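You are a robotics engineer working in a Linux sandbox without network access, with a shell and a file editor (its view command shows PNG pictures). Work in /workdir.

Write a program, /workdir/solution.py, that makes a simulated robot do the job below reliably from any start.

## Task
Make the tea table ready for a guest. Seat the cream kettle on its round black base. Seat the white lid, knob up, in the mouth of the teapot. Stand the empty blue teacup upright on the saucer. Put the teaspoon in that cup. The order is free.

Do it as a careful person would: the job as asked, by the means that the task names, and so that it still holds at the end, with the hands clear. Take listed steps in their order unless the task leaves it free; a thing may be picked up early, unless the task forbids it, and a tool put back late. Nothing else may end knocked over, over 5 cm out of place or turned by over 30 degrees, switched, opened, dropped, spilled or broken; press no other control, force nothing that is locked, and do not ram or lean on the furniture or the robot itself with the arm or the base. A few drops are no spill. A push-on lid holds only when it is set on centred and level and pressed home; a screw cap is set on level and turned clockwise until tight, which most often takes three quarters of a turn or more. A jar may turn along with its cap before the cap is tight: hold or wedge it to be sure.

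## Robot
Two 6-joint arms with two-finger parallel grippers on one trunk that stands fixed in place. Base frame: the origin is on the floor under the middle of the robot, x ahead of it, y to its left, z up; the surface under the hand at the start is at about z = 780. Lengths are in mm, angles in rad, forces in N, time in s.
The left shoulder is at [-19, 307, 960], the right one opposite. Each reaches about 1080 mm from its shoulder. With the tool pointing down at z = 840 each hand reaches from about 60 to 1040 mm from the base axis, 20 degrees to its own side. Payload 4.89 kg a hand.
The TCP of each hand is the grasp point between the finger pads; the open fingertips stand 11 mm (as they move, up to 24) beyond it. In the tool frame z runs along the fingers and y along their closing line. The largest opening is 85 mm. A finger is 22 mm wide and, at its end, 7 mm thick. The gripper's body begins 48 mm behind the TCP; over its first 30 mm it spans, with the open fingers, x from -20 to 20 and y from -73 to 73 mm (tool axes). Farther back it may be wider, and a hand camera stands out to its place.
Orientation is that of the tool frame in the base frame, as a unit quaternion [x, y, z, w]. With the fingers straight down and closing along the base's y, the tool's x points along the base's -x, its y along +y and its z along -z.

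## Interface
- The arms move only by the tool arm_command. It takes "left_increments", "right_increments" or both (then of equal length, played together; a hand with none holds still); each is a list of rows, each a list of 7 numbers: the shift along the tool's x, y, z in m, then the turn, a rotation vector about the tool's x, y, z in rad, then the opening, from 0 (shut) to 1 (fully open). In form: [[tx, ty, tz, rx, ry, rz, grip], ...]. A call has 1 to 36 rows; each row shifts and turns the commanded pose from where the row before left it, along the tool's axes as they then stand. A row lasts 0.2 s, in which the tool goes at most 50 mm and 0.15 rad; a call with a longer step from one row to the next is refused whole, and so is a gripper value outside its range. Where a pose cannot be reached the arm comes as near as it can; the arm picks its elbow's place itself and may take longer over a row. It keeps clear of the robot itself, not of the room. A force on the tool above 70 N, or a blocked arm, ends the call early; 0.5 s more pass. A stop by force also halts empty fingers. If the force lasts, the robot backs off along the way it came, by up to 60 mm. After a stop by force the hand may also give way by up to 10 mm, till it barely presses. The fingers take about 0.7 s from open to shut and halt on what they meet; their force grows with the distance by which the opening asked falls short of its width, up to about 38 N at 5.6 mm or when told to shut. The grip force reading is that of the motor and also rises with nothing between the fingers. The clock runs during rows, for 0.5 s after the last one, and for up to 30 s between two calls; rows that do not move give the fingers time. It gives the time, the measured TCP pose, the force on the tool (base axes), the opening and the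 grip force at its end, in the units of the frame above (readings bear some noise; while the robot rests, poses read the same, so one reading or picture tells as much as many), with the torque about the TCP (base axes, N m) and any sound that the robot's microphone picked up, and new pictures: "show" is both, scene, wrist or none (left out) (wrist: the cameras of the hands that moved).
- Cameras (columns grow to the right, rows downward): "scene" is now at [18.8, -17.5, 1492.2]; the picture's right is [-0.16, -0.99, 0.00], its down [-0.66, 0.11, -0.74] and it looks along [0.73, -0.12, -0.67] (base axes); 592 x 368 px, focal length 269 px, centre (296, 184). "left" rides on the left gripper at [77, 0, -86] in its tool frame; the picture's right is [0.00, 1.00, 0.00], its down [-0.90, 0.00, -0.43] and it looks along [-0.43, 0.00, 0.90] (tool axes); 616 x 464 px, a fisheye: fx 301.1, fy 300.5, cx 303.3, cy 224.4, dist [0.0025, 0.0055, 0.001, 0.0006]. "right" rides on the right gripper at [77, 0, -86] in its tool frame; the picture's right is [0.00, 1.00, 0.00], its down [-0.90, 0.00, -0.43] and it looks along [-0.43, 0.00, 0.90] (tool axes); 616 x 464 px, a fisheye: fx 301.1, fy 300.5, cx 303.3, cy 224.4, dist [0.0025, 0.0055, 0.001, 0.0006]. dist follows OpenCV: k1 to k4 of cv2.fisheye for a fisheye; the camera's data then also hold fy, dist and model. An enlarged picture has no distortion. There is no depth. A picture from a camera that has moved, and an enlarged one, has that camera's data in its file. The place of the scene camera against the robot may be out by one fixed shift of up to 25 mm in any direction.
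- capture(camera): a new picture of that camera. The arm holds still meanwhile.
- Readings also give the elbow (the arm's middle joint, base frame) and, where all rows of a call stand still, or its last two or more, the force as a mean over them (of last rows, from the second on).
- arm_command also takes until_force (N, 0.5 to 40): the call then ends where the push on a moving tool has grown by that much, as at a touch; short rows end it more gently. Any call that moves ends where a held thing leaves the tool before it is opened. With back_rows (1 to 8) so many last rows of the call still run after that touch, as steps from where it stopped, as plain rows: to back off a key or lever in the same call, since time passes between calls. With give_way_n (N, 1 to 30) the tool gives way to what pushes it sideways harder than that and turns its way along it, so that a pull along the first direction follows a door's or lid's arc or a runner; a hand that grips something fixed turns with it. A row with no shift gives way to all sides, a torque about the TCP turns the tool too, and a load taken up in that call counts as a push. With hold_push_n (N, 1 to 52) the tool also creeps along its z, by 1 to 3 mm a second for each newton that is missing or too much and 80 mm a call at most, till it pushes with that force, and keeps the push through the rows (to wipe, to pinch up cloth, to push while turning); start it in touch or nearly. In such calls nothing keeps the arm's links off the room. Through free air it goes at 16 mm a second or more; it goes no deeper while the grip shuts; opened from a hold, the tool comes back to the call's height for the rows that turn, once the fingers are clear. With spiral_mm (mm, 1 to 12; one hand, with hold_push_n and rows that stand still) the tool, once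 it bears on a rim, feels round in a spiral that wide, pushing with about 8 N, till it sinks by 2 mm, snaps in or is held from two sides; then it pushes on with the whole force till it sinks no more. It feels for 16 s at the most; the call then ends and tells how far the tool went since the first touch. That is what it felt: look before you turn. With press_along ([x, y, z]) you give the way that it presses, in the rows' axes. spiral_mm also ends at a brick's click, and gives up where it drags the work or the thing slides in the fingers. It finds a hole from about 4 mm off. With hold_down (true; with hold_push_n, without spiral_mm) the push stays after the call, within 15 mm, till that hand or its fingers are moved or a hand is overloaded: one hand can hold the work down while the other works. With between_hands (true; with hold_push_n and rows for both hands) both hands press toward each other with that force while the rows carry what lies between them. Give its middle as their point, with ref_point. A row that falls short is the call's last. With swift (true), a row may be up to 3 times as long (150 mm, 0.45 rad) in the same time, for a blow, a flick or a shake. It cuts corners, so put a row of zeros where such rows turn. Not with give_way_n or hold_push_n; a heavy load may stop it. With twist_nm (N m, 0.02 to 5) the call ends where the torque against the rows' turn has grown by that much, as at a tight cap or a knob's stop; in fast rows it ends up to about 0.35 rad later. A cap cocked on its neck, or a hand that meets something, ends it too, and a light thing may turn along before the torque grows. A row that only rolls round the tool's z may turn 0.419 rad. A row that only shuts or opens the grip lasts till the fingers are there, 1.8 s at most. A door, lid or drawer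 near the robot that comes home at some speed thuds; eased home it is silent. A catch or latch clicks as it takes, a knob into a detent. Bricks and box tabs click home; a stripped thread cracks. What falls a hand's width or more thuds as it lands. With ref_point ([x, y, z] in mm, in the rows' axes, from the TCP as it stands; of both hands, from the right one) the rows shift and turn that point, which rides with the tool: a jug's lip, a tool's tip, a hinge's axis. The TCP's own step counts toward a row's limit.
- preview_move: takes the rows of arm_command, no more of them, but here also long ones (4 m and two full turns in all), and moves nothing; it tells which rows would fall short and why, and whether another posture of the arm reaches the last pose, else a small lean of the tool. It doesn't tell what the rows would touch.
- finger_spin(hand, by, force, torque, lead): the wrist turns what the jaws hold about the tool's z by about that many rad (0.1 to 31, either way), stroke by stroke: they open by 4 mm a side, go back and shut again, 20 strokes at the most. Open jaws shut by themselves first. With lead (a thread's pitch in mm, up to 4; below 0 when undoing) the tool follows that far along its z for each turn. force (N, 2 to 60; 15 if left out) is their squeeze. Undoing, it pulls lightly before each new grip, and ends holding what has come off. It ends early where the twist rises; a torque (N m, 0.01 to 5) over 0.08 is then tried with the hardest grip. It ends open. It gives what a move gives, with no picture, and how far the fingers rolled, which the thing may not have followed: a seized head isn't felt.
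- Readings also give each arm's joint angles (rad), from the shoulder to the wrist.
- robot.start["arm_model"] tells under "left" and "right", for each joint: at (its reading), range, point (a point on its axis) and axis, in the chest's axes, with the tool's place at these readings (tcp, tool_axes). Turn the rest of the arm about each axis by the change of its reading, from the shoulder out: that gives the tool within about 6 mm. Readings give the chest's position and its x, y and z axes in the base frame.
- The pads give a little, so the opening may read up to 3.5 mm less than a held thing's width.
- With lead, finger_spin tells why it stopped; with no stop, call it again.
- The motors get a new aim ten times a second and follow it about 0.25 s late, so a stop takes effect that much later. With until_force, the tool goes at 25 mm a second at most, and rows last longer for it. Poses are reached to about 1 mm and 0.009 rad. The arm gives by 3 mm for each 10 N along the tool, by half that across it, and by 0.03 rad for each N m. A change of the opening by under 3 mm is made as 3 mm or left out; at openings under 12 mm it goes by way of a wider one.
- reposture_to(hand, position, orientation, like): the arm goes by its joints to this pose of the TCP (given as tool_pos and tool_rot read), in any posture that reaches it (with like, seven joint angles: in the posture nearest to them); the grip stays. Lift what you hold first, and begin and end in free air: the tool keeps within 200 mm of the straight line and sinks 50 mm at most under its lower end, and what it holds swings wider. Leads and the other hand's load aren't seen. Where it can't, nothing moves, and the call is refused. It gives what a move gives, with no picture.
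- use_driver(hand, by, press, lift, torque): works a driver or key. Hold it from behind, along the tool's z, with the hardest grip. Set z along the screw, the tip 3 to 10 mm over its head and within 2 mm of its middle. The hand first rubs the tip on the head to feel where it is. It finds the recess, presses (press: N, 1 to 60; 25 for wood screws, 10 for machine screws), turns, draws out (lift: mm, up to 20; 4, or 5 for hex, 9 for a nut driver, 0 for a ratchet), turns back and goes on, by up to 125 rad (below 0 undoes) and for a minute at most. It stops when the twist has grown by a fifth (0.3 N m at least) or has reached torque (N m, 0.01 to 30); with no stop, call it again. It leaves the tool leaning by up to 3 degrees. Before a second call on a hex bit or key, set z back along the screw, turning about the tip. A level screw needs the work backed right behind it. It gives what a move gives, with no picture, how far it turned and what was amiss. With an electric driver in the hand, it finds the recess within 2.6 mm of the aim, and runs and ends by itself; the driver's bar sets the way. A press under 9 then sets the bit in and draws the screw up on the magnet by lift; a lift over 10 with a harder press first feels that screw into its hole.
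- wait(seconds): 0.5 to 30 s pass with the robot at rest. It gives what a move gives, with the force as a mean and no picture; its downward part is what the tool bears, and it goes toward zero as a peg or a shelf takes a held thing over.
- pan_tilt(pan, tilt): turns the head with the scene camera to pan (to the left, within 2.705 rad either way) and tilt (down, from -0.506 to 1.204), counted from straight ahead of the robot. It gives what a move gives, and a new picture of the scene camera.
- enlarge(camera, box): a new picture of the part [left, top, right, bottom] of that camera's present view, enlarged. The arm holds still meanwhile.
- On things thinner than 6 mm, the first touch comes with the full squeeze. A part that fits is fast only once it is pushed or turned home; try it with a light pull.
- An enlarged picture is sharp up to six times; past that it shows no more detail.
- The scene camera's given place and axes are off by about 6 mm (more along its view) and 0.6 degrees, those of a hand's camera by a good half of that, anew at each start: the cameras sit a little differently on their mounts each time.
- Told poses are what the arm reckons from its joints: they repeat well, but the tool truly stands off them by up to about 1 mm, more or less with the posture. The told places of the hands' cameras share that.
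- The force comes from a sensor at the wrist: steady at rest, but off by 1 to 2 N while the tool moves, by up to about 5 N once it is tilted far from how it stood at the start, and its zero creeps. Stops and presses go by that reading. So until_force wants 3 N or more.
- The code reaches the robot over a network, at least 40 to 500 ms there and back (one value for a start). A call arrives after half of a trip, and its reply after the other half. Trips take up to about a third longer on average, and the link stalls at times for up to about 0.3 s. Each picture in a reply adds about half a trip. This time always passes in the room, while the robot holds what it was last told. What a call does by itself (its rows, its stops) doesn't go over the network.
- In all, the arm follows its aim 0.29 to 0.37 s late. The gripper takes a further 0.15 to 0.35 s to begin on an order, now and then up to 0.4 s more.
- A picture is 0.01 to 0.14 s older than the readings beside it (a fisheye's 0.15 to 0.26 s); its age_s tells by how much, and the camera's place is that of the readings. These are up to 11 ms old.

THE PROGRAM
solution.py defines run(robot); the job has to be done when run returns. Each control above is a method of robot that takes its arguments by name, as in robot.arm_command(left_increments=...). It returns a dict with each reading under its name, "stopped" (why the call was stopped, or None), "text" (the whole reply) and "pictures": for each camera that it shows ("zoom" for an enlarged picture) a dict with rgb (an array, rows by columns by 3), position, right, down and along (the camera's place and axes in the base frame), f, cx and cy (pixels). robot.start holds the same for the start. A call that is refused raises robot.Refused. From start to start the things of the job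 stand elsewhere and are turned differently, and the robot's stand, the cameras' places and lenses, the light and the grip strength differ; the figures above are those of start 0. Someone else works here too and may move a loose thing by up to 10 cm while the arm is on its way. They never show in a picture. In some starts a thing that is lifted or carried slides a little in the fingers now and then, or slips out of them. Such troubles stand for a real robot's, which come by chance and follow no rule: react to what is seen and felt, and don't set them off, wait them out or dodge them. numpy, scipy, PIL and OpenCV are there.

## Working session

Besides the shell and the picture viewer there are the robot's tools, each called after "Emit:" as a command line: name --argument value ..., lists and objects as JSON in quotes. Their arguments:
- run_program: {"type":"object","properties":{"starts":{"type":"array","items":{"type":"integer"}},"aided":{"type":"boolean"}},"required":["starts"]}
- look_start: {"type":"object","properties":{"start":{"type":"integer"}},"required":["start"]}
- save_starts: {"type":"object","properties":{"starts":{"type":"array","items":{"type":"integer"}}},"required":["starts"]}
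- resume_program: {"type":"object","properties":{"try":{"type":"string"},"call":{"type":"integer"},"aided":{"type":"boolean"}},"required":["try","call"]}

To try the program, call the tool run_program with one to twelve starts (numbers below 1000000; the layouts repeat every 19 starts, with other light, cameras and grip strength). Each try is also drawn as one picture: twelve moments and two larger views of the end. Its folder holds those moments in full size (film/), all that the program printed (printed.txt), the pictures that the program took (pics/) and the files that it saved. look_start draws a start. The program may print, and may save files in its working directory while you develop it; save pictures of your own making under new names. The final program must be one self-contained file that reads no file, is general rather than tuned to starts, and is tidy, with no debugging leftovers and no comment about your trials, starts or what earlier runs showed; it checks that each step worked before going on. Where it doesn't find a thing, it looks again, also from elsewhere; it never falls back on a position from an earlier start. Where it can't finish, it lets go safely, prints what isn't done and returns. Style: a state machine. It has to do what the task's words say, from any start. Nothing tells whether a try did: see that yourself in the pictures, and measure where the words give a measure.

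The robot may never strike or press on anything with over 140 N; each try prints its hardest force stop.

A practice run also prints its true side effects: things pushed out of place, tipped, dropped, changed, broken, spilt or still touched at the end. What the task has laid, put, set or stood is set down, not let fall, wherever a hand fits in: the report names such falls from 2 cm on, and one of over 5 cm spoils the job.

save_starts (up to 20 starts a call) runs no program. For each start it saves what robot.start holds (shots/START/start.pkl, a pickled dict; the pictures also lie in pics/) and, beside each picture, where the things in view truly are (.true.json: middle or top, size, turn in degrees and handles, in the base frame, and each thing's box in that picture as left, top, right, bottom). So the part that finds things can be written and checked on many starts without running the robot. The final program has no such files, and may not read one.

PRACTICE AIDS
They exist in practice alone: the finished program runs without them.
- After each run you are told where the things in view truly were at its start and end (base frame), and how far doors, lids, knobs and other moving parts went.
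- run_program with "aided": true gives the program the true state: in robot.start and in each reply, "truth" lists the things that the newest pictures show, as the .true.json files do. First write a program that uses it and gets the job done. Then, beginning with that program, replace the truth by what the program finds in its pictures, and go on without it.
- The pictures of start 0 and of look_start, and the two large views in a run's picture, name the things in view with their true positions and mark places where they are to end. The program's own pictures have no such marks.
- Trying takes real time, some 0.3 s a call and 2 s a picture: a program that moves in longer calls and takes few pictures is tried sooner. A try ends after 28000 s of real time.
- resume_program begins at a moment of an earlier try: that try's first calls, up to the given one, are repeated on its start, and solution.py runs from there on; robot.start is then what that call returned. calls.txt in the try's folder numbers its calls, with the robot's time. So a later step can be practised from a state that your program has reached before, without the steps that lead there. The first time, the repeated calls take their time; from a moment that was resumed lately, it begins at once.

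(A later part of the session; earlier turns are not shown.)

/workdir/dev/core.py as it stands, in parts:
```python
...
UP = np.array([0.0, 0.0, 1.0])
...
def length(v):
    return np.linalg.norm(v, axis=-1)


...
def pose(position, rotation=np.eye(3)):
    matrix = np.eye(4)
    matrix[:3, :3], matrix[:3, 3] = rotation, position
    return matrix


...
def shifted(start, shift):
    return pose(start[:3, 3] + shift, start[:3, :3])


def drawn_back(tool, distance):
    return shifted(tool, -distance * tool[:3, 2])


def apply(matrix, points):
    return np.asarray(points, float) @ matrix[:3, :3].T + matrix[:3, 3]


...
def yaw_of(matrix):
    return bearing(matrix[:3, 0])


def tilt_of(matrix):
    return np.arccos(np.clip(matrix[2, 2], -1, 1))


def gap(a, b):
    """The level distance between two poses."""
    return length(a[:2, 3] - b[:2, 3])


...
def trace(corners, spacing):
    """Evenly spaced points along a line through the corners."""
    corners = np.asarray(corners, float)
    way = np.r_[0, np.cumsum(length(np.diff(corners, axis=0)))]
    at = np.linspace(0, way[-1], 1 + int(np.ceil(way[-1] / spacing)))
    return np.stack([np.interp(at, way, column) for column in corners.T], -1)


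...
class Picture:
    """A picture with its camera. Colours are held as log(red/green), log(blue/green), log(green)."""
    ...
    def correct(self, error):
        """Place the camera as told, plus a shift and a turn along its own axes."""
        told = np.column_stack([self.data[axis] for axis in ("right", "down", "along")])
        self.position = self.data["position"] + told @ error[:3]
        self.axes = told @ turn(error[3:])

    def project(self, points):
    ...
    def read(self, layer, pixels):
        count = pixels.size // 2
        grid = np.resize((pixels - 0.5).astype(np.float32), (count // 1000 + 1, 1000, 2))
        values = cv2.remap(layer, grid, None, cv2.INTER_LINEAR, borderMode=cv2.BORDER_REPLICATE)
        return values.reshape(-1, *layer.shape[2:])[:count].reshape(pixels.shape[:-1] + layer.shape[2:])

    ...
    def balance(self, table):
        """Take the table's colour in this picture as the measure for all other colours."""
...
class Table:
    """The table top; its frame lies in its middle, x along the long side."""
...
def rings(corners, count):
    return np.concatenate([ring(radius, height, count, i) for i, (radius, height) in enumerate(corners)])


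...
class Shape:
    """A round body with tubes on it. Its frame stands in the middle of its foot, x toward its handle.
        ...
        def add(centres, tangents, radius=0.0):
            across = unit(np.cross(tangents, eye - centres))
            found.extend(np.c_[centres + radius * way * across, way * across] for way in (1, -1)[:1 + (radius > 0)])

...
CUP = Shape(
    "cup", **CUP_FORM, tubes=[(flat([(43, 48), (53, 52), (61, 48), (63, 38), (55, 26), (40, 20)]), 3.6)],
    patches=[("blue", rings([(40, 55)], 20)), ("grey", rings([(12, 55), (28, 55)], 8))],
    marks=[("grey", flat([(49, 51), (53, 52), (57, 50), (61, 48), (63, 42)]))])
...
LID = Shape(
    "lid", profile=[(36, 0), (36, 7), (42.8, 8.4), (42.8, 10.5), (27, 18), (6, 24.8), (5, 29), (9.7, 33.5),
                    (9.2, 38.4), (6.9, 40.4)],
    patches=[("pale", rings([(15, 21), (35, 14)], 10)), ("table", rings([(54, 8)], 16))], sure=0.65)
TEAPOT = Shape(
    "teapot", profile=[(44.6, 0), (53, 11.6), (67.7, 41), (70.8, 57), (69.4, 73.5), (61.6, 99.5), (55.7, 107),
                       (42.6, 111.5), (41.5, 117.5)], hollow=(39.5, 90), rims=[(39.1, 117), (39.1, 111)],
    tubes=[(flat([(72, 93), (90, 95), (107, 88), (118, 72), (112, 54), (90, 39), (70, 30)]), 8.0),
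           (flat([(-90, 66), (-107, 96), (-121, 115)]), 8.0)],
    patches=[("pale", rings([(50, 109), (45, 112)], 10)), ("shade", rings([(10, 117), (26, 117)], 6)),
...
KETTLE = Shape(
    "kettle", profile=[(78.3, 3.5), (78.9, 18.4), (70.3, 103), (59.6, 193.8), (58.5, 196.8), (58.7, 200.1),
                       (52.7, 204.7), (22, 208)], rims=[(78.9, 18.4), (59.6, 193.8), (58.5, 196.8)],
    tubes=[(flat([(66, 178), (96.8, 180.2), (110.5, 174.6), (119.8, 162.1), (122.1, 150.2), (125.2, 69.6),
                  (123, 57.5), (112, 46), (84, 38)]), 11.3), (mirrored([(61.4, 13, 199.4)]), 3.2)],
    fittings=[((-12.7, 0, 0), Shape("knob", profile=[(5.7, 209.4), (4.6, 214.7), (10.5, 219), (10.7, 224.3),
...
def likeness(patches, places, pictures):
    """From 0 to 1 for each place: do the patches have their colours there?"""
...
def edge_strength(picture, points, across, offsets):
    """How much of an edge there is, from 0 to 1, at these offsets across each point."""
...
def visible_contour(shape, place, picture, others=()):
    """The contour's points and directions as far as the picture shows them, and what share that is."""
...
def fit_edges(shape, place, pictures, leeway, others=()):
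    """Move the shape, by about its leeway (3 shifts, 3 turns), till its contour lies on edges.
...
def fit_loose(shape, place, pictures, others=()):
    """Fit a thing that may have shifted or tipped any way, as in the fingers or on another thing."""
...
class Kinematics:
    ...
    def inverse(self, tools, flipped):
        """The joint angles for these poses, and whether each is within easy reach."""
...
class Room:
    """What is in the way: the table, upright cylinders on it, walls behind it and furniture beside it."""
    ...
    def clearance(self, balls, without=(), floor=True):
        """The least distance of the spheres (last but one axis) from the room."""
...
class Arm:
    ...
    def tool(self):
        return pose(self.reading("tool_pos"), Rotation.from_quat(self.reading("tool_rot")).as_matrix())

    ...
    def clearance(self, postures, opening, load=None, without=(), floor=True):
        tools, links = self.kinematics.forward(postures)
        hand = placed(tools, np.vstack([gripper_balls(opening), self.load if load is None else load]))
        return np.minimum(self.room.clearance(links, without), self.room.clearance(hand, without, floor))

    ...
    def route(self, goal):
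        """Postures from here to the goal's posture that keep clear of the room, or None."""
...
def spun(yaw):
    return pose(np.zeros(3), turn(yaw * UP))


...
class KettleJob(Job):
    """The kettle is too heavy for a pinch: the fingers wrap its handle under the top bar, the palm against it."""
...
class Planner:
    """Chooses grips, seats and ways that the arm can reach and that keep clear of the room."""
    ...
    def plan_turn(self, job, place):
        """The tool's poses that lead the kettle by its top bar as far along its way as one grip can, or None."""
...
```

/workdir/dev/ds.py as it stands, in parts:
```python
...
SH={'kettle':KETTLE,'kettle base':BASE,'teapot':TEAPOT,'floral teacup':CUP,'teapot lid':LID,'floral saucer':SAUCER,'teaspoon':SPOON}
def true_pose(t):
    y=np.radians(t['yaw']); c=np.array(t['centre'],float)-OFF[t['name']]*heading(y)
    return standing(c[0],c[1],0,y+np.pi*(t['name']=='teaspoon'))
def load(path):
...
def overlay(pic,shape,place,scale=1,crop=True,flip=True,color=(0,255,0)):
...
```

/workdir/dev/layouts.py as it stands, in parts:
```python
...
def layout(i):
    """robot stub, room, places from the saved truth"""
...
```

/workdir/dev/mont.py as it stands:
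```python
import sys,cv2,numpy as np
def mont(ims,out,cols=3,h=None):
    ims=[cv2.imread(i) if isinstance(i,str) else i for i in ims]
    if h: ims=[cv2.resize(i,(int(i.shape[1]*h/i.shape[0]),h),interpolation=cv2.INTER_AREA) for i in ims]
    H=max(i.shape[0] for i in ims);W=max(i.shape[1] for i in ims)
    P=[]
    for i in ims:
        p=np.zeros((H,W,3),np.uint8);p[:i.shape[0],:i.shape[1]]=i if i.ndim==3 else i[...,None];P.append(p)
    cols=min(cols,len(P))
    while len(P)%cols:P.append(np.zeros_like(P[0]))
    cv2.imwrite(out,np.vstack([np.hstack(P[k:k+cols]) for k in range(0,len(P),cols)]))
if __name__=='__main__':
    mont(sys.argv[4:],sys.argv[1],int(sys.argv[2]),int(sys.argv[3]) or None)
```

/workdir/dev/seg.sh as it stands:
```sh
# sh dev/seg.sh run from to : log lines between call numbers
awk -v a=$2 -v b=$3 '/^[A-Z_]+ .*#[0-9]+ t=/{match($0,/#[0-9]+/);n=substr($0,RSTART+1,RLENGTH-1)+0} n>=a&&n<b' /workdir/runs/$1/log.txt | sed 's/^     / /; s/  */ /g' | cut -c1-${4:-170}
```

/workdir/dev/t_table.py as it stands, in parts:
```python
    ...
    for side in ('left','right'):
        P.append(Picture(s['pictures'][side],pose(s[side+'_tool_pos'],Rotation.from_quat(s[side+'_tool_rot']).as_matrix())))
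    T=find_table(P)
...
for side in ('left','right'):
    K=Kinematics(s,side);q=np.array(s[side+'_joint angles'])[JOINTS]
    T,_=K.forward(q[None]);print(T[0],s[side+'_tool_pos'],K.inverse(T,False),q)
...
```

```bash
cd /workdir && cat dev/wraptest.py; sh dev/seg.sh 017_start14 52 130 | grep -v "find\|^CHOOSE\|^RECOVER" | head -70
```

```text
import sys,pickle,types; sys.path.insert(0,'/workdir/dev')
from spy import *
def kt(t):
    y=np.radians(t['yaw']);th=max(t['foot_top_z'][1]-t['foot_top_z'][0]-196,0)/216
    return np.array([*t['centre'][:2],np.mean(t['foot_top_z'])]),y,th
def wraptests(robot,tests,shot=1,ups=(10,20)):
    out=sys.stdout;sys.stdout=open('log.txt','w',buffering=1)
    spy=Spy(robot);now=robot.start;spy.start=pickle.load(open(f'/workdir/shots/{shot}/start.pkl','rb'))
    arm=Arm(spy,'right',Room(Table(798,-220,-np.pi/4)));arm.rest();arm.opening=51
    def K():
        spy.enlarge(camera='right',box=[100,0,500,300]);return TRUTH[KETTLE][1]
    def info(tag):
        arm.rest(1.0);t=K();c,y,th=kt(t);lean=np.degrees(np.arccos(-arm.tool[2,2]))
        print(f'   {tag}: tilt {np.degrees(th):.1f} low {t["foot_top_z"][0]-840:.0f} lean {lean:.1f} w {arm.width:.1f} ff {arm.reading("finger_force"):.0f} F {arm.reading("contact_force")} T {arm.reading("torque")} c {(np.linalg.inv(arm.tool)@[*c,1])[:3]}')
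        return np.degrees(th)
    for lean,r,z in tests:
        arm.rest();c,y,th=kt(K());P=standing(*(c[:2]-31.5*heading(y)[:2]),0,y)
        tool=P@pose([r,0,z],tool_axes(np.pi,np.radians(lean),np.pi));print('==',lean,r,z)
        arm.move(shifted(tool,70*heading(y)),10);left=arm.feel(tool,4,8)
        if not left: arm.settle(tool)
        arm.set_opening(0);info(f'shut left{left:.0f} at {apply(np.linalg.inv(P),arm.tool[:3,3])}')
        arm.follow(shifted(arm.tool,35*UP)[None],6);t0=info('lift');up=arm.tool
        if t0<7:
            for u in ups:
                arm.follow(pose(up[:3,3]+u*1.5*UP,turn(np.radians(u)*np.cross(UP,heading(y)))@up[:3,:3])[None],6)
                if abs(info(f'up{u}')-u)>9: break
            arm.follow(up[None],6);info('back')
        arm.follow(tool[None],4);arm.set_opening(70);arm.follow(shifted(tool,70*heading(y))[None],10);arm.set_opening(51)
    sys.stdout.close();sys.stdout=out
LOOK lid #52 t=108
 fit teapot 0.78 [909.4 -87.4] z0.0 yaw-45 tilt0.0 d[0. 0. 0.] TRUE [909.1 -86.1] z0 yaw-45 tilt0
 fit teapot 0.79 [909.4 -87.4] z0.0 yaw-45 tilt0.0 d[0.1 0.3 0. ] TRUE [909.1 -86.1] z0 yaw-45 tilt0
 fit base 0.90 [1121.6 -328.7] z0.0 yaw0 tilt0.0 d[-1.1 0.8 0. ] TRUE [1123. -328.] z0 yaw-27 tilt0
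 fit spoon 1.00 [767.2 37. ] z0.0 yaw-159 tilt0.0 d[ 0.5 -0.3 0. ] TRUE [766.8 37.2] z0 yaw-159 tilt0
 fit lid 0.96 [ 845.7 -312.8] z0.0 yaw0 tilt0.0 d[-0. 0. 0.] TRUE [ 846. -312.] z0 yaw99 tilt0
 fit lid 0.96 [ 845.7 -312.9] z0.0 yaw0 tilt0.0 d[ 0.8 -0.4 0. ] TRUE [ 846. -312.] z0 yaw99 tilt0
APPROACH lid #58 t=118
 #59 opening 44: w 43.9 ff 0 F [0.7 0.5 0.1]->[ 0.7 0.1 -0.2] tool [ 867.1 -309.6 1056.2]
 fit lid 0.94 [ 845.3 -312.8] z0.0 yaw0 tilt0.0 d[-0.4 0. 0. ] TRUE [ 846. -312.] z0 yaw99 tilt0
GRASP lid #62 t=125
 #66 opening 0: w 19.6 ff 30 F [ 1. -0.4 -0.8]->[ 0.7 -0.3 -1. ] tool [ 839.8 -312.8 891.1]
 loose lid 0.94 [ 845.3 -312.8] z25.1 yaw-0 tilt0.5 d[-0.2 -0. -0.8] TRUE [ 846. -312.] z25 yaw99 tilt0
CARRY lid #69 t=139
ALIGN lid #70 t=143
 loose lid 0.94 [908.4 -87.1] z133.3 yaw0 tilt0.5 d[-0.3 0.1 0.3] TRUE [909. -86.] z133 yaw100 tilt0
 fit teapot 0.82 [909.2 -87.4] z0.0 yaw-45 tilt0.0 d[-0.1 -0. 0. ] TRUE [909.1 -86.1] z0 yaw-45 tilt0
SET_DOWN lid #73 t=147
 #77 stopped: stopped in row 12 (right hand): [[1.0, -0.2, 0.2]]
 loose lid 0.72 [909.3 -87.1] z109.0 yaw0 tilt0.4 d[ 0.5 0.1 -0.3] TRUE [910. -86.] z109 yaw100 tilt0
RELEASE lid #79 t=157
 #80 opening 44: w 44.5 ff 0 F [ 1.2 -0.3 -0.3]->[ 1.1 0.1 -0.3] tool [ 903.7 -87.2 1000.3]
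CHECK lid #81 t=163
 loose lid 0.83 [913.3 -86.4] z108.9 yaw0 tilt5.4 d[ 4. 0.7 -0.1] TRUE [910. -86.] z109 yaw100 tilt0
 fit teapot 0.71 [909.1 -87.6] z0.0 yaw-45 tilt0.0 d[-0.1 -0.2 0. ] TRUE [909.1 -86.1] z0 yaw-45 tilt0
 loose lid 0.76 [913. -86.4] z109.2 yaw0 tilt5.5 d[-0.3 -0. 0.3] TRUE [910. -86.] z109 yaw100 tilt0
 fit teapot 0.71 [909.1 -87.6] z0.0 yaw-45 tilt0.0 d[ 0. -0. 0.] TRUE [909.1 -86.1] z0 yaw-45 tilt0
 loose lid 0.79 [912.7 -86.4] z109.3 yaw0 tilt5.1 d[-0.3 0. 0.1] TRUE [910. -86.] z109 yaw100 tilt0
 fit teapot 0.71 [909.2 -87.5] z0.0 yaw-45 tilt0.0 d[0. 0.1 0. ] TRUE [909.1 -86.1] z0 yaw-45 tilt0
check: the lid does not sit as it should
LOOK lid #90 t=177
 fit teapot 0.70 [909.2 -87.6] z0.0 yaw-45 tilt0.0 d[ 0. -0.1 0. ] TRUE [909.1 -86.1] z0 yaw-45 tilt0
 fit base 0.92 [1122.1 -329.2] z0.0 yaw0 tilt0.0 d[ 0.5 -0.5 0. ] TRUE [1123. -328.] z0 yaw-27 tilt0
 fit spoon 1.00 [767.2 37. ] z0.0 yaw-158 tilt0.0 d[0.1 0. 0. ] TRUE [766.8 37.2] z0 yaw-159 tilt0
 loose lid 0.84 [913.1 -86.5] z109.5 yaw0 tilt5.9 d[ 0.4 -0.1 0.2] TRUE [910. -86.] z109 yaw100 tilt0
 fit spoon 0.93 [766.9 36.9] z0.0 yaw-158 tilt0.0 d[-0.4 -0.1 0. ] TRUE [766.8 37.2] z0 yaw-159 tilt0
APPROACH lid #96 t=186
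 #97 opening 44: w 44.5 ff 0 F [ 1.2 0.2 -0.8]->[ 1. 0. -0.4] tool [ 878.1 -99.8 1163.6]
 loose lid 0.75 [911.7 -86.8] z107.6 yaw0 tilt0.4 d[-1.4 -0.3 -1.9] TRUE [910. -86.] z109 yaw100 tilt0
GRASP lid #100 t=192
 #104 opening 0: w 19.6 ff 30 F [ 1.3 0.4 -0.6]->[ 1.4 0.6 -0.5] tool [905.5 -87.9 998.5]
 loose lid 0.87 [909.2 -87. ] z133.7 yaw0 tilt0.4 d[-2.1 -0.6 0.6] TRUE [910. -86.] z134 yaw100 tilt0
CARRY lid #107 t=206
ALIGN lid #108 t=208
 loose lid 0.90 [909. -87.1] z133.5 yaw-0 tilt0.4 d[ 0.1 0.2 -0.1] TRUE [910. -86.] z133 yaw99 tilt1
 fit teapot 0.80 [909.4 -87.4] z0.0 yaw-45 tilt0.0 d[0.2 0.2 0. ] TRUE [909.1 -86.1] z0 yaw-45 tilt0
SET_DOWN lid #111 t=212
 #113 stopped: stopped in row 13 (right hand): [[1.0, 0.1, 0.3]]
 loose lid 0.76 [909.7 -86.4] z108.1 yaw-15 tilt2.4 d[-0.2 0.2 -0.6] TRUE [910. -85.] z109 yaw99 tilt0
RELEASE lid #115 t=219
 #116 opening 44: w 44.5 ff 0 F [ 1.3 0.3 -0.3]->[ 1.2 0.7 -0.5] tool [906.1 -88.2 998.7]
CHECK lid #117 t=225
 loose lid 0.79 [913.5 -86.5] z108.0 yaw-15 tilt5.1 d[ 3.8 -0. -0.1] TRUE [910. -86.] z109 yaw99 tilt0
 fit teapot 0.69 [908.9 -87.5] z0.0 yaw-45 tilt0.0 d[-0.5 -0. 0. ] TRUE [909.1 -86.1] z0 yaw-45 tilt0
 loose lid 0.75 [913.6 -85.9] z108.0 yaw-0 tilt5.2 d[ 0. 0.6 -0. ] TRUE [910. -86.] z109 yaw99 tilt0
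 fit teapot 0.67 [909.1 -87.5] z0.0 yaw-45 tilt0.0 d[ 0.2 -0. 0. ] TRUE [909.1 -86.1] z0 yaw-45 tilt0
 loose lid 0.75 [912.7 -86.3] z109.1 yaw-0 tilt4.7 d[-0.9 -0.4 1.1] TRUE [910. -86.] z109 yaw99 tilt0
 fit teapot 0.70 [909.1 -87.5] z0.0 yaw-45 tilt0.0 d[-0.1 0. 0. ] TRUE [909.1 -86.1] z0 yaw-45 tilt0
check: the lid does not sit as it should
LOOK lid #126 t=239
 fit teapot 0.72 [908.9 -87.4] z0.0 yaw-45 tilt0.0 d[-0.1 0.1 0. ] TRUE [909.1 -86.1] z0 yaw-45 tilt0
 fit base 0.92 [1121.6 -328.9] z0.0 yaw0 tilt0.0 d[-0.5 0.3 0. ] TRUE [1123. -328.] z0 yaw-27 tilt0
 fit spoon 1.00 [767. 37.2] z0.0 yaw-158 tilt0.0 d[0.1 0.2 0. ] TRUE [766.8 37.2] z0 yaw-159 tilt0
 loose lid 0.81 [913.9 -86.5] z108.3 yaw-0 tilt5.7 d[ 1.2 -0.3 -0.8] TRUE [910. -86.] z109 yaw99 tilt0
 fit spoon 0.96 [766.8 36.8] z0.0 yaw-158 tilt0.0 d[-0.2 -0.3 0. ] TRUE [766.8 37.2] z0 yaw-159 tilt0
```

```bash
cd /workdir && cat dev/ds.py | head -40; cat > /tmp/c1.py <<'E'
import sys; sys.path.insert(0,'/workdir/dev')
from ds import *
np.set_printoptions(precision=1,suppress=True,linewidth=200)
import glob,collections
R=collections.defaultdict(list)
rng=np.random.default_rng(0)
for f in sorted(glob.glob('/workdir/runs/017*/log.pkl')):
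    L=pickle.load(open(f,'rb'))
    for d in L['pics']:
        P={}
        for t in d['truth'].values():
            if t['name']!='teaspoon' and not t.get('tilt'): 
                p=true_pose(t);p[2,3]=t['foot_top_z'][0];P[SH[t['name']]]=p
        for sh,z in ((LID,109),(CUP,5),(KETTLE,16)):
            if sh in P and abs(P[sh][2,3]-840-z)<1.5 and d['opening']>25:
                pic=Picture(d['data'],d['tool'],d['opening']);pic.correct(L['err'])
                others=[(s,p) for s,p in P.items() if s is not sh]
                c=pic.project(apply(P[sh],sh.middle))
                if length(c-pic.size/2)>60 or visible_contour(sh,P[sh],pic,others)[2]<0.7: continue
                g=shifted(P[sh],rng.normal(0,1,3))
                a,sa=fit_edges(sh,g,[pic],[6,6,6,0,0,0.04*bool(sh.marks)],others)
                b,sb=fit_loose(sh,g,[pic],others)
                R[sh.name].append([*(a-P[sh])[:3,3],sa,*(b-P[sh])[:3,3],np.degrees(tilt_of(b)),sb,sb-sa])
for n,r in R.items():
    r=np.array(r);np.set_printoptions(precision=2)
    print(n,len(r),'level dx dy dz share | loose dx dy dz tilt share | gain');print(' mean',r.mean(0));print(' min ',r.min(0));print(' max ',r.max(0))
E
python /tmp/c1.py
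```

```text
import sys,pickle; sys.path.insert(0,'/workdir/dev')
from core import *
from mont import mont
np.set_printoptions(precision=2,suppress=True,linewidth=170)
OFF={'floral saucer':0,'floral teacup':12.4,'teaspoon':-48,'teapot lid':0,'teapot':-3,'kettle base':0,'kettle':31.5}
SH={'kettle':KETTLE,'kettle base':BASE,'teapot':TEAPOT,'floral teacup':CUP,'teapot lid':LID,'floral saucer':SAUCER,'teaspoon':SPOON}
def true_pose(t):
    y=np.radians(t['yaw']); c=np.array(t['centre'],float)-OFF[t['name']]*heading(y)
    return standing(c[0],c[1],0,y+np.pi*(t['name']=='teaspoon'))
def load(path):
    d=pickle.load(open(path,'rb'))
    table=Table(*d['table'][:2,3],yaw_of(d['table']))
    def mk(data,tool):
        p=Picture(data,tool);p.correct(d['err']);p.balance(table);return p
    d['T']=table;d['S']=[mk(*x) for x in d['survey']];d['C']={n:mk(*x) for n,x in d['close'].items()}
    d['V']=[(n,mk(a,b)) for n,a,b in d.get('sideviews',[])]
    d['P']={n:true_pose(t) for n,t in d['truth'].items() if n in OFF}
    return d
def overlay(pic,shape,place,scale=1,crop=True,flip=True,color=(0,255,0)):
    im=cv2.resize(np.ascontiguousarray(pic.data['rgb'][...,::-1]),None,fx=scale,fy=scale,interpolation=cv2.INTER_CUBIC)
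    im=np.clip(255*(im/255.)**.75,0,255).astype(np.uint8)
    pts,nr=shape.contour(apply(np.linalg.inv(place),pic.position))
    w=apply(place,pts);w=w[pic.shows(w)]
    if not len(w): return im
    px=pic.project(w)*scale-.5
    for u,v in px: cv2.circle(im,(int(u*16),int(v*16)),16,color,-1,cv2.LINE_AA,4)
    if crop:
        c=(px.min(0)+px.max(0))/2;h=(px.max(0)-px.min(0)).max()/2+25
        im=cv2.getRectSubPix(im,(int(2*h),int(2*h)),tuple(c))
    return np.ascontiguousarray(im[::-1,::-1]) if flip else im
lid 45 level dx dy dz share | loose dx dy dz tilt share | gain
 mean [-0.74 -0.92  0.12  0.73  1.67 -0.43 -0.9   3.43  0.79  0.07]
 min  [-1.72 -2.54 -1.7   0.46 -3.85 -3.93 -8.16  0.55  0.7  -0.13]
 max  [0.28 0.15 2.12 0.9  5.21 1.93 6.72 7.07 0.93 0.32]
kettle 14 level dx dy dz share | loose dx dy dz tilt share | gain
 mean [-1.96 -0.6   0.4   0.84 -3.63 -0.45 -1.27  1.15  0.86  0.02]
 min  [-2.87 -2.37 -0.34  0.79 -7.62 -2.57 -2.35  0.55  0.77 -0.03]
 max  [-0.76  0.54  1.09  0.88 -2.74  2.28 -0.63  3.04  0.89  0.07]
cup 21 level dx dy dz share | loose dx dy dz tilt share | gain
 mean [-0.49 -0.96  1.42  0.87  0.87  1.08  0.99  3.06  0.89  0.02]
 min  [-1.22 -2.2   0.58  0.8  -1.66 -1.63  0.37  0.27  0.83 -0.01]
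 max  [0.38 0.68 2.   0.95 2.13 2.27 2.05 5.65 0.94 0.1 ]
```

```bash
cd /workdir && cat > /tmp/c2.py <<'E'
import sys; sys.path.insert(0,'/workdir/dev')
from ds import *
import glob,collections
rng=np.random.default_rng(0);R=[]
for f in sorted(glob.glob('/workdir/runs/017*/log.pkl')):
    L=pickle.load(open(f,'rb'))
    for d in L['pics']:
        P={}
        for t in d['truth'].values():
            if t['name']!='teaspoon' and not t.get('tilt'): 
                p=true_pose(t);p[2,3]=t['foot_top_z'][0];P[SH[t['name']]]=p
        for sh,z in ((LID,109),):
            if sh in P and abs(P[sh][2,3]-840-z)<1.5 and d['opening']>25:
                pic=Picture(d['data'],d['tool'],d['opening']);pic.correct(L['err'])
                others=[(s,p) for s,p in P.items() if s is not sh]
                c=pic.project(apply(P[sh],sh.middle))
                if length(c-pic.size/2)>60 or visible_contour(sh,P[sh],pic,others)[2]<0.7: continue
                a,sa=fit_edges(sh,P[sh],[pic],[6,6,6,0,0,0],others)
                R.append((sa,f,d['n'],pic,a,fit_loose(sh,P[sh],[pic],others)))
R.sort(key=lambda r:r[0])
print([(round(r[0],2),r[1].split('/')[-2][4:],r[2]) for r in R[:12]])
ims=[]
for r in (R[0],R[6],R[20],R[-1]):
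    ims+=[overlay(r[3],LID,r[4],3)]
for r in (R[0],R[6],R[20],R[-1]):
    ims+=[overlay(r[3],LID,r[5][0],3,color=(0,0,255))]
mont(ims,'/tmp/v1.png',4,370)
E
python /tmp/c2.py
```

```text
[(np.float64(0.49), 'start12', 348), (np.float64(0.59), 'start12', 386), (np.float64(0.6), 'start14', 397), (np.float64(0.61), 'start14', 360), (np.float64(0.61), 'start14', 427), (np.float64(0.61), 'start14', 430), (np.float64(0.62), 'start12', 105), (np.float64(0.62), 'start14', 287), (np.float64(0.65), 'start12', 120), (np.float64(0.65), 'start14', 290), (np.float64(0.65), 'start14', 400), (np.float64(0.65), 'start14', 415)]
```

View /tmp/v1.png

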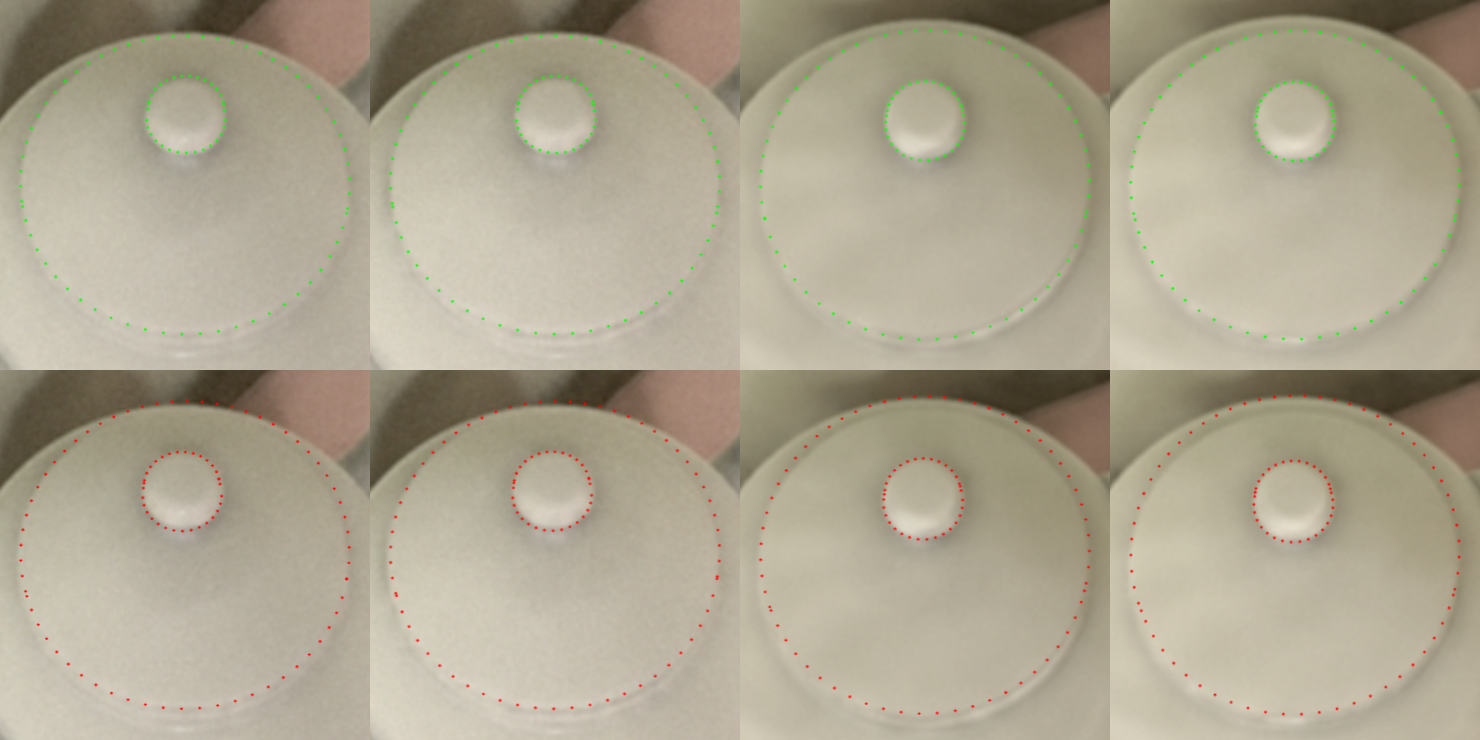

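```bash
cd /workdir && cat > /tmp/c3.py <<'E'
import sys; sys.path.insert(0,'/workdir/dev')
from ds import *
import glob,collections,core
R=collections.defaultdict(list)
prof=[tuple(p) for p in LID.profile]
KN=Shape('knob',profile=prof[5:])
LID2=Shape('lid',profile=prof,fittings=[((0,0,0),KN)])
def share_of(sh,place,pic,others):
    pts,ac,seen=visible_contour(sh,place,pic,others)
    if len(pts)<5: return np.nan
    off=np.arange(-4,4,.25);st=edge_strength(pic,pts,ac,off);pk=st*(st>=maximum_filter1d(st,5,axis=1))*(st>.25)
    blur=0.4+length(pts-pic.position)/pic.data['f']
    return (pk*(np.abs(off)<blur[:,None])).any(1).mean()
for f in sorted(glob.glob('/workdir/runs/01[37]*/log.pkl')):
    L=pickle.load(open(f,'rb'))
    for d in L['pics']:
        P={}
        for t in d['truth'].values():
            if t['name']!='teaspoon' and not t.get('tilt'): 
                p=true_pose(t);p[2,3]=t['foot_top_z'][0];P[SH[t['name']]]=p
        cases=[]
        if LID in P:
            z=P[LID][2,3]-840
            cases.append(('held' if d['opening']<25 else 'seated' if z>100 else 'table',P[LID]))
        if TEAPOT in P and (LID not in P or P[LID][2,3]<850) and d['opening']>25: cases.append(('empty',shifted(P[TEAPOT],109*UP)))
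        for name,pl in cases:
            pic=Picture(d['data'],d['tool'],d['opening']);pic.correct(L['err'])
            others=[(s,p) for s,p in P.items() if s is not LID]
            if visible_contour(LID,pl,pic,others)[2]<0.5: continue
            far=length(pl[:3,3]-pic.position)>400
            a,sa=fit_edges(LID,pl,[pic],[6,6,6,0,0,0],others);b,sb=fit_edges(LID2,pl,[pic],[6,6,6,0,0,0],others)
            R[name+' far'*int(far)].append([sa,sb,share_of(KN,b,pic,others),*(b-pl)[:3,3]])
for n,r in sorted(R.items()):
    r=np.array(r);print(n,len(r),'old new knob dxyz: min',np.nanmin(r,0),'med',np.nanmedian(r,0),'max',np.nanmax(r,0))
E
python /tmp/c3.py
```

```text
empty 17 old new knob dxyz: min [ 0.36  0.46  0.48 -0.3  -3.9  -8.21] med [ 0.63  0.58  0.6   2.27 -0.33 -1.31] max [0.77 0.77 0.94 4.92 4.65 5.91]
empty far 12 old new knob dxyz: min [ 0.48  0.43  0.3  -2.35 -5.18 -4.14] med [ 0.51  0.53  0.48  2.26 -1.66 -2.05] max [0.75 0.73 0.74 4.89 4.06 1.37]
held 26 old new knob dxyz: min [ 0.61  0.62  0.63 -1.7  -2.5  -1.35] med [ 0.91  0.85  0.74 -0.57 -1.15 -0.32] max [0.99 0.93 0.89 1.47 0.39 0.57]
held far 2 old new knob dxyz: min [ 0.7   0.77  0.89  0.15  0.49 -1.  ] med [ 0.75  0.8   0.93  1.13  0.98 -0.03] max [0.8  0.84 0.96 2.11 1.47 0.95]
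seated 86 old new knob dxyz: min [ 0.32  0.5   0.5  -1.62 -2.41 -2.25] med [ 0.71  0.76  0.88 -0.09 -0.84 -0.74] max [0.9  0.93 1.   0.74 0.24 1.42]
seated far 13 old new knob dxyz: min [ 0.62  0.68  0.71 -1.38 -1.13 -1.58] med [ 0.84  0.88  0.89 -0.16  0.33 -0.72] max [0.97 0.96 1.   2.04 0.79 0.53]
table 16 old new knob dxyz: min [ 0.93  0.86  0.67 -1.68 -1.63 -0.82] med [ 0.96  0.94  0.84 -0.75 -0.68  0.46] max [1.   1.   1.   0.2  0.48 1.3 ]
table far 26 old new knob dxyz: min [ 0.92  0.88  0.79 -2.28 -1.43 -0.87] med [ 0.97  0.96  0.93 -0.82 -0.06  0.77] max [1.   1.   1.   0.17 0.97 1.83]
```

```bash
cd /workdir && cat > /tmp/c4.py <<'E'
import sys; sys.path.insert(0,'/workdir/dev')
from ds import *
import glob,collections,core
R=collections.defaultdict(list);ims=[]
for f in sorted(glob.glob('/workdir/runs/01[37]*/log.pkl')):
    L=pickle.load(open(f,'rb'));table=Table(*L['table'][:2,3],yaw_of(L['table']));got=set()
    for d in L['pics']:
        P={}
        for t in d['truth'].values():
            if t['name']!='teaspoon' and not t.get('tilt'): 
                p=true_pose(t);p[2,3]=t['foot_top_z'][0];P[SH[t['name']]]=p
        if TEAPOT not in P or d['opening']<25: continue
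        name='seated' if LID in P and P[LID][2,3]>940 else 'empty'
        pl=shifted(P[TEAPOT],109*UP)
        pic=Picture(d['data'],d['tool'],d['opening']);pic.correct(L['err']);pic.balance(table)
        if visible_contour(LID,pl,pic,[(s,p) for s,p in P.items() if s is not LID])[2]<0.8: continue
        b=lambda pts:np.median(pic.read(pic.colour,pic.project(apply(pl,pts)))[:,2])
        inner=b(rings([(15,21),(25,19),(35,14)],20));outer=b(rings([(50,0),(54,-2)],20))
        R[name].append([likeness(LID.patches[:1],pl[None],[pic])[0],likeness(TEAPOT.patches[1:2],P[TEAPOT][None],[pic])[0],inner-pic.table_colour[2],inner-outer])
        if name not in got and length(pl[:3,3]-pic.position)<400: got.add(name);ims.append(overlay(pic,TEAPOT,P[TEAPOT],1))
for n,r in sorted(R.items()):
    r=np.array(r);print(n,len(r),'pale shade bright in-out: min',np.nanmin(r,0),'med',np.nanmedian(r,0),'max',np.nanmax(r,0))
mont(ims,'/tmp/v1.png',5,280)
E
python /tmp/c4.py
```

```text
empty 24 pale shade bright in-out: min [ 0.05  0.07 -1.2  -1.51] med [ 0.27  0.96 -0.78 -1.05] max [ 0.98  1.    0.16 -0.16]
seated 96 pale shade bright in-out: min [ 0.98  0.    0.2  -0.06] med [1.   0.   0.27 0.02] max [1.   0.04 0.45 0.09]
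```

View /tmp/v1.png

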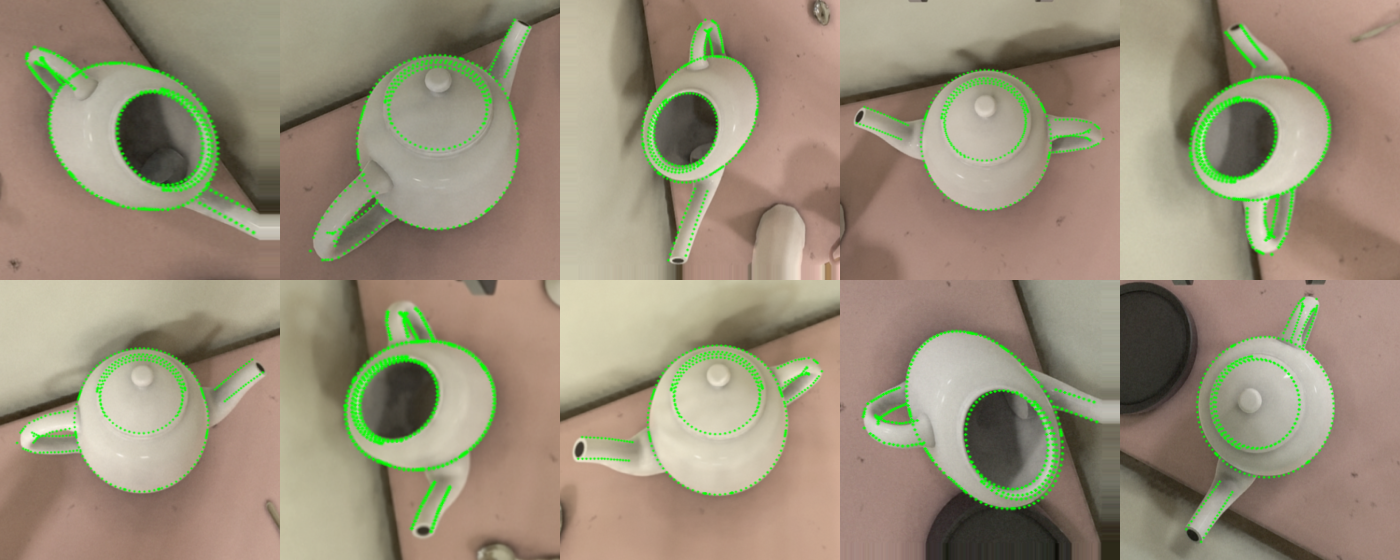

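```bash
cd /workdir && cat > /tmp/c5.py <<'E'
import sys; sys.path.insert(0,'/workdir/dev')
from ds import *
L=pickle.load(open('/workdir/runs/017_start1/log.pkl','rb'));table=Table(*L['table'][:2,3],yaw_of(L['table']))
ims=[]
for n,name,a,b in L['fits']:
    if name=='cup' and n in (43,151) or name=='cup' and 40<n<48:
        d=[d for d in L['pics'] if d['n']==n][0]
        pic=Picture(d['data'],d['tool'],d['opening']);pic.correct(L['err']);pic.balance(table)
        ims.append(overlay(pic,CUP,b,2))
        t=true_pose(d['truth']['cup']);ys=np.arange(-np.pi,np.pi,.17)
        if gap(t,b)<5: print(n,(100*likeness(CUP.marks,np.array([t@spun(y) for y in ys]),[pic])).astype(int))
mont(ims,'/tmp/v1.png',5,300)
E
python /tmp/c5.py; sh dev/seg.sh 017_start14 163 171
```

```text
43 [  0   0   0   0   0   0   0   0   0   0   0   0   0   0   3 100 100 100   0   0   0   0   0   0   0   0   0   0   0   0   0   0  38   0   0   0   0]
47 [  0   0   0   0   0   0   0   0   0   0   0   0   0   0  40 100 100 100   0   0   0   0   0   0   0   0   0   0   0   0   0   0   0   0   0   0   0]
151 [ 0  0  0  0  0  0  0  0  0  0  0  0  0  0  0  0  0  0 59  1  0  0  0  0  0  0  0  0  0  0  0  0  0  0  0  0  0]
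151 [ 0  0  0  0  0  0  0  0  0  0  0  0  0  0  0  0  0  0 59  1  0  0  0  0  0  0  0  0  0  0  0  0  0  0  0  0  0]
RECOVER lid #163 t=303
CHOOSE lid #163 t=303
LOOK kettle #163 t=303
 find base 0.90 [1121.7 -329.6] z0.0 yaw0 tilt0.0 TRUE [1123. -328.] z0 yaw-27 tilt0
 fit base 0.93 [1121.7 -329.5] z0.0 yaw0 tilt0.0 d[0. 0. 0.] TRUE [1123. -328.] z0 yaw-27 tilt0
 fit base 0.94 [1121.7 -329.6] z0.0 yaw0 tilt0.0 d[ 0.1 -0.7 0. ] TRUE [1123. -328.] z0 yaw-27 tilt0
 find kettle 0.63 [ 882.8 -529.4] z0.0 yaw-36 tilt0.0 TRUE [ 882.8 -528. ] z0 yaw-37 tilt0
 fit kettle 0.81 [ 882.7 -529.4] z0.0 yaw-36 tilt0.0 d[-0.1 0. 0. ] TRUE [ 882.8 -528. ] z0 yaw-37 tilt0
 fit kettle 0.82 [ 882.7 -529.4] z0.0 yaw-36 tilt0.0 d[ 0.6 -0.6 0. ] TRUE [ 882.8 -528. ] z0 yaw-37 tilt0
TURN kettle #169 t=313
 #170 opening 51: w 51.2 ff 0 F [ 0.8 0.8 -1.3]->[ 0.9 0.8 -1.2] tool [ 780.8 -533.5 1284.8]
turn: no clear way for the arm
RECOVER kettle #170 t=317
CHOOSE kettle #170 t=317
LOOK kettle #170 t=317
 find base 0.90 [1121.8 -329.7] z0.0 yaw0 tilt0.0 TRUE [1123. -328.] z0 yaw-27 tilt0
 fit base 0.93 [1121.7 -329.7] z0.0 yaw0 tilt0.0 d[-0. -0. 0.] TRUE [1123. -328.] z0 yaw-27 tilt0
 fit base 0.93 [1121.7 -329.6] z0.0 yaw0 tilt0.0 d[ 0. -0.1 0. ] TRUE [1123. -328.] z0 yaw-27 tilt0
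 find kettle 0.61 [ 882.8 -529.2] z0.0 yaw-36 tilt0.0 TRUE [ 882.8 -528. ] z0 yaw-37 tilt0
 fit kettle 0.80 [ 882.7 -529.1] z0.0 yaw-36 tilt0.0 d[-0.1 0. 0. ] TRUE [ 882.8 -528. ] z0 yaw-37 tilt0
 fit kettle 0.80 [ 882.8 -529.2] z0.0 yaw-36 tilt0.0 d[0.1 0.2 0. ] TRUE [ 882.8 -528. ] z0 yaw-37 tilt0
```

View /tmp/v1.png

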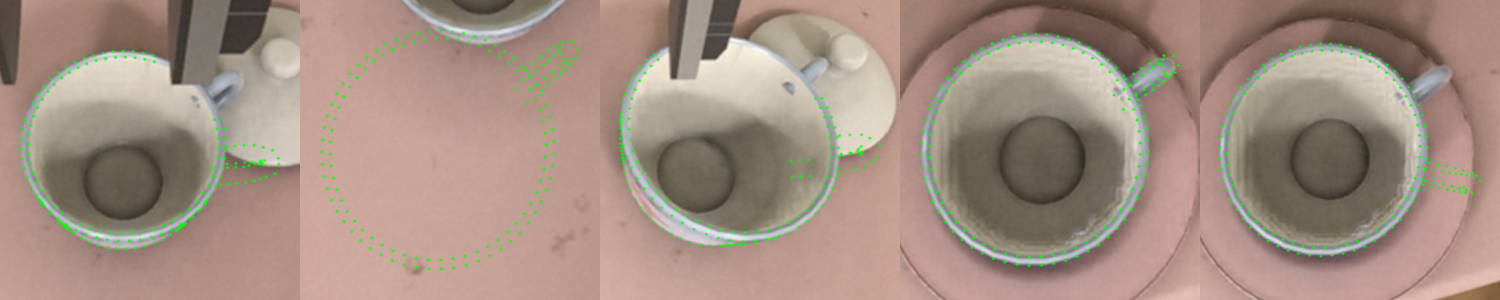

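```bash
cd /workdir && cat > /tmp/r1.py <<'E'
import sys; sys.path.insert(0,'/workdir/dev')
from layouts import *
arm,room,P=layout(14);pl=Planner(arm);job=KettleJob()
L=pickle.load(open('/workdir/runs/017_start14/log.pkl','rb'));table=Table(*L['table'][:2,3],yaw_of(L['table']));print(table.pose[:2,3],np.degrees(yaw_of(table.pose)))
r2=Room(table);r2.things=room.things;arm.room=room=r2
d=[d for d in L['pics'] if d['n']==169][0]
def put(arm,tool,flipped=False):
    q=arm.kinematics.inverse(tool[None],flipped)[0][0]
    arm.state={**arm.state,arm.side+'_tool_pos':tool[:3,3],arm.side+'_tool_rot':Rotation.from_matrix(tool[:3,:3]).as_quat(),arm.side+'_joint angles':np.insert(q,2,0),arm.side+'_width':51}
put(arm,d['tool']);arm.opening=51
tools=pl.plan_turn(job,P[KETTLE]);print(len(tools),tools[0])
g=drawn_back(tools[0],60);q,e=arm.kinematics.inverse(g[None],False);print(arm.posture,q,e,arm.clearance(np.stack([arm.posture,q[0]]),51))
print(arm.route(q[0]) is None)
w=trace([arm.posture,q[0]],.04);print(arm.clearance(w,51).round())
E
python /tmp/r1.py
```

```text
[ 794.75 -223.45] -45.00000000000001
4 [[  -0.66    0.5     0.56  951.35]
 [   0.71    0.67    0.24 -587.4 ]
 [  -0.25    0.55   -0.8  1029.38]
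 [   0.      0.      0.      1.  ]]
[-0.36  0.45  0.75  1.49  1.52 -0.2 ] [[-0.5   0.69  1.03  2.17  1.08  0.36]] [ True] [55.5  17.76]
True
[ 55.  49.  42.  34.  27.  19.  12.  14.  18.  12.  14.   8.   2.   2.  -1.  -7. -12. -12. -15. -19. -24. -28. -25. -16.  -6.   4.  13.  18.]
```

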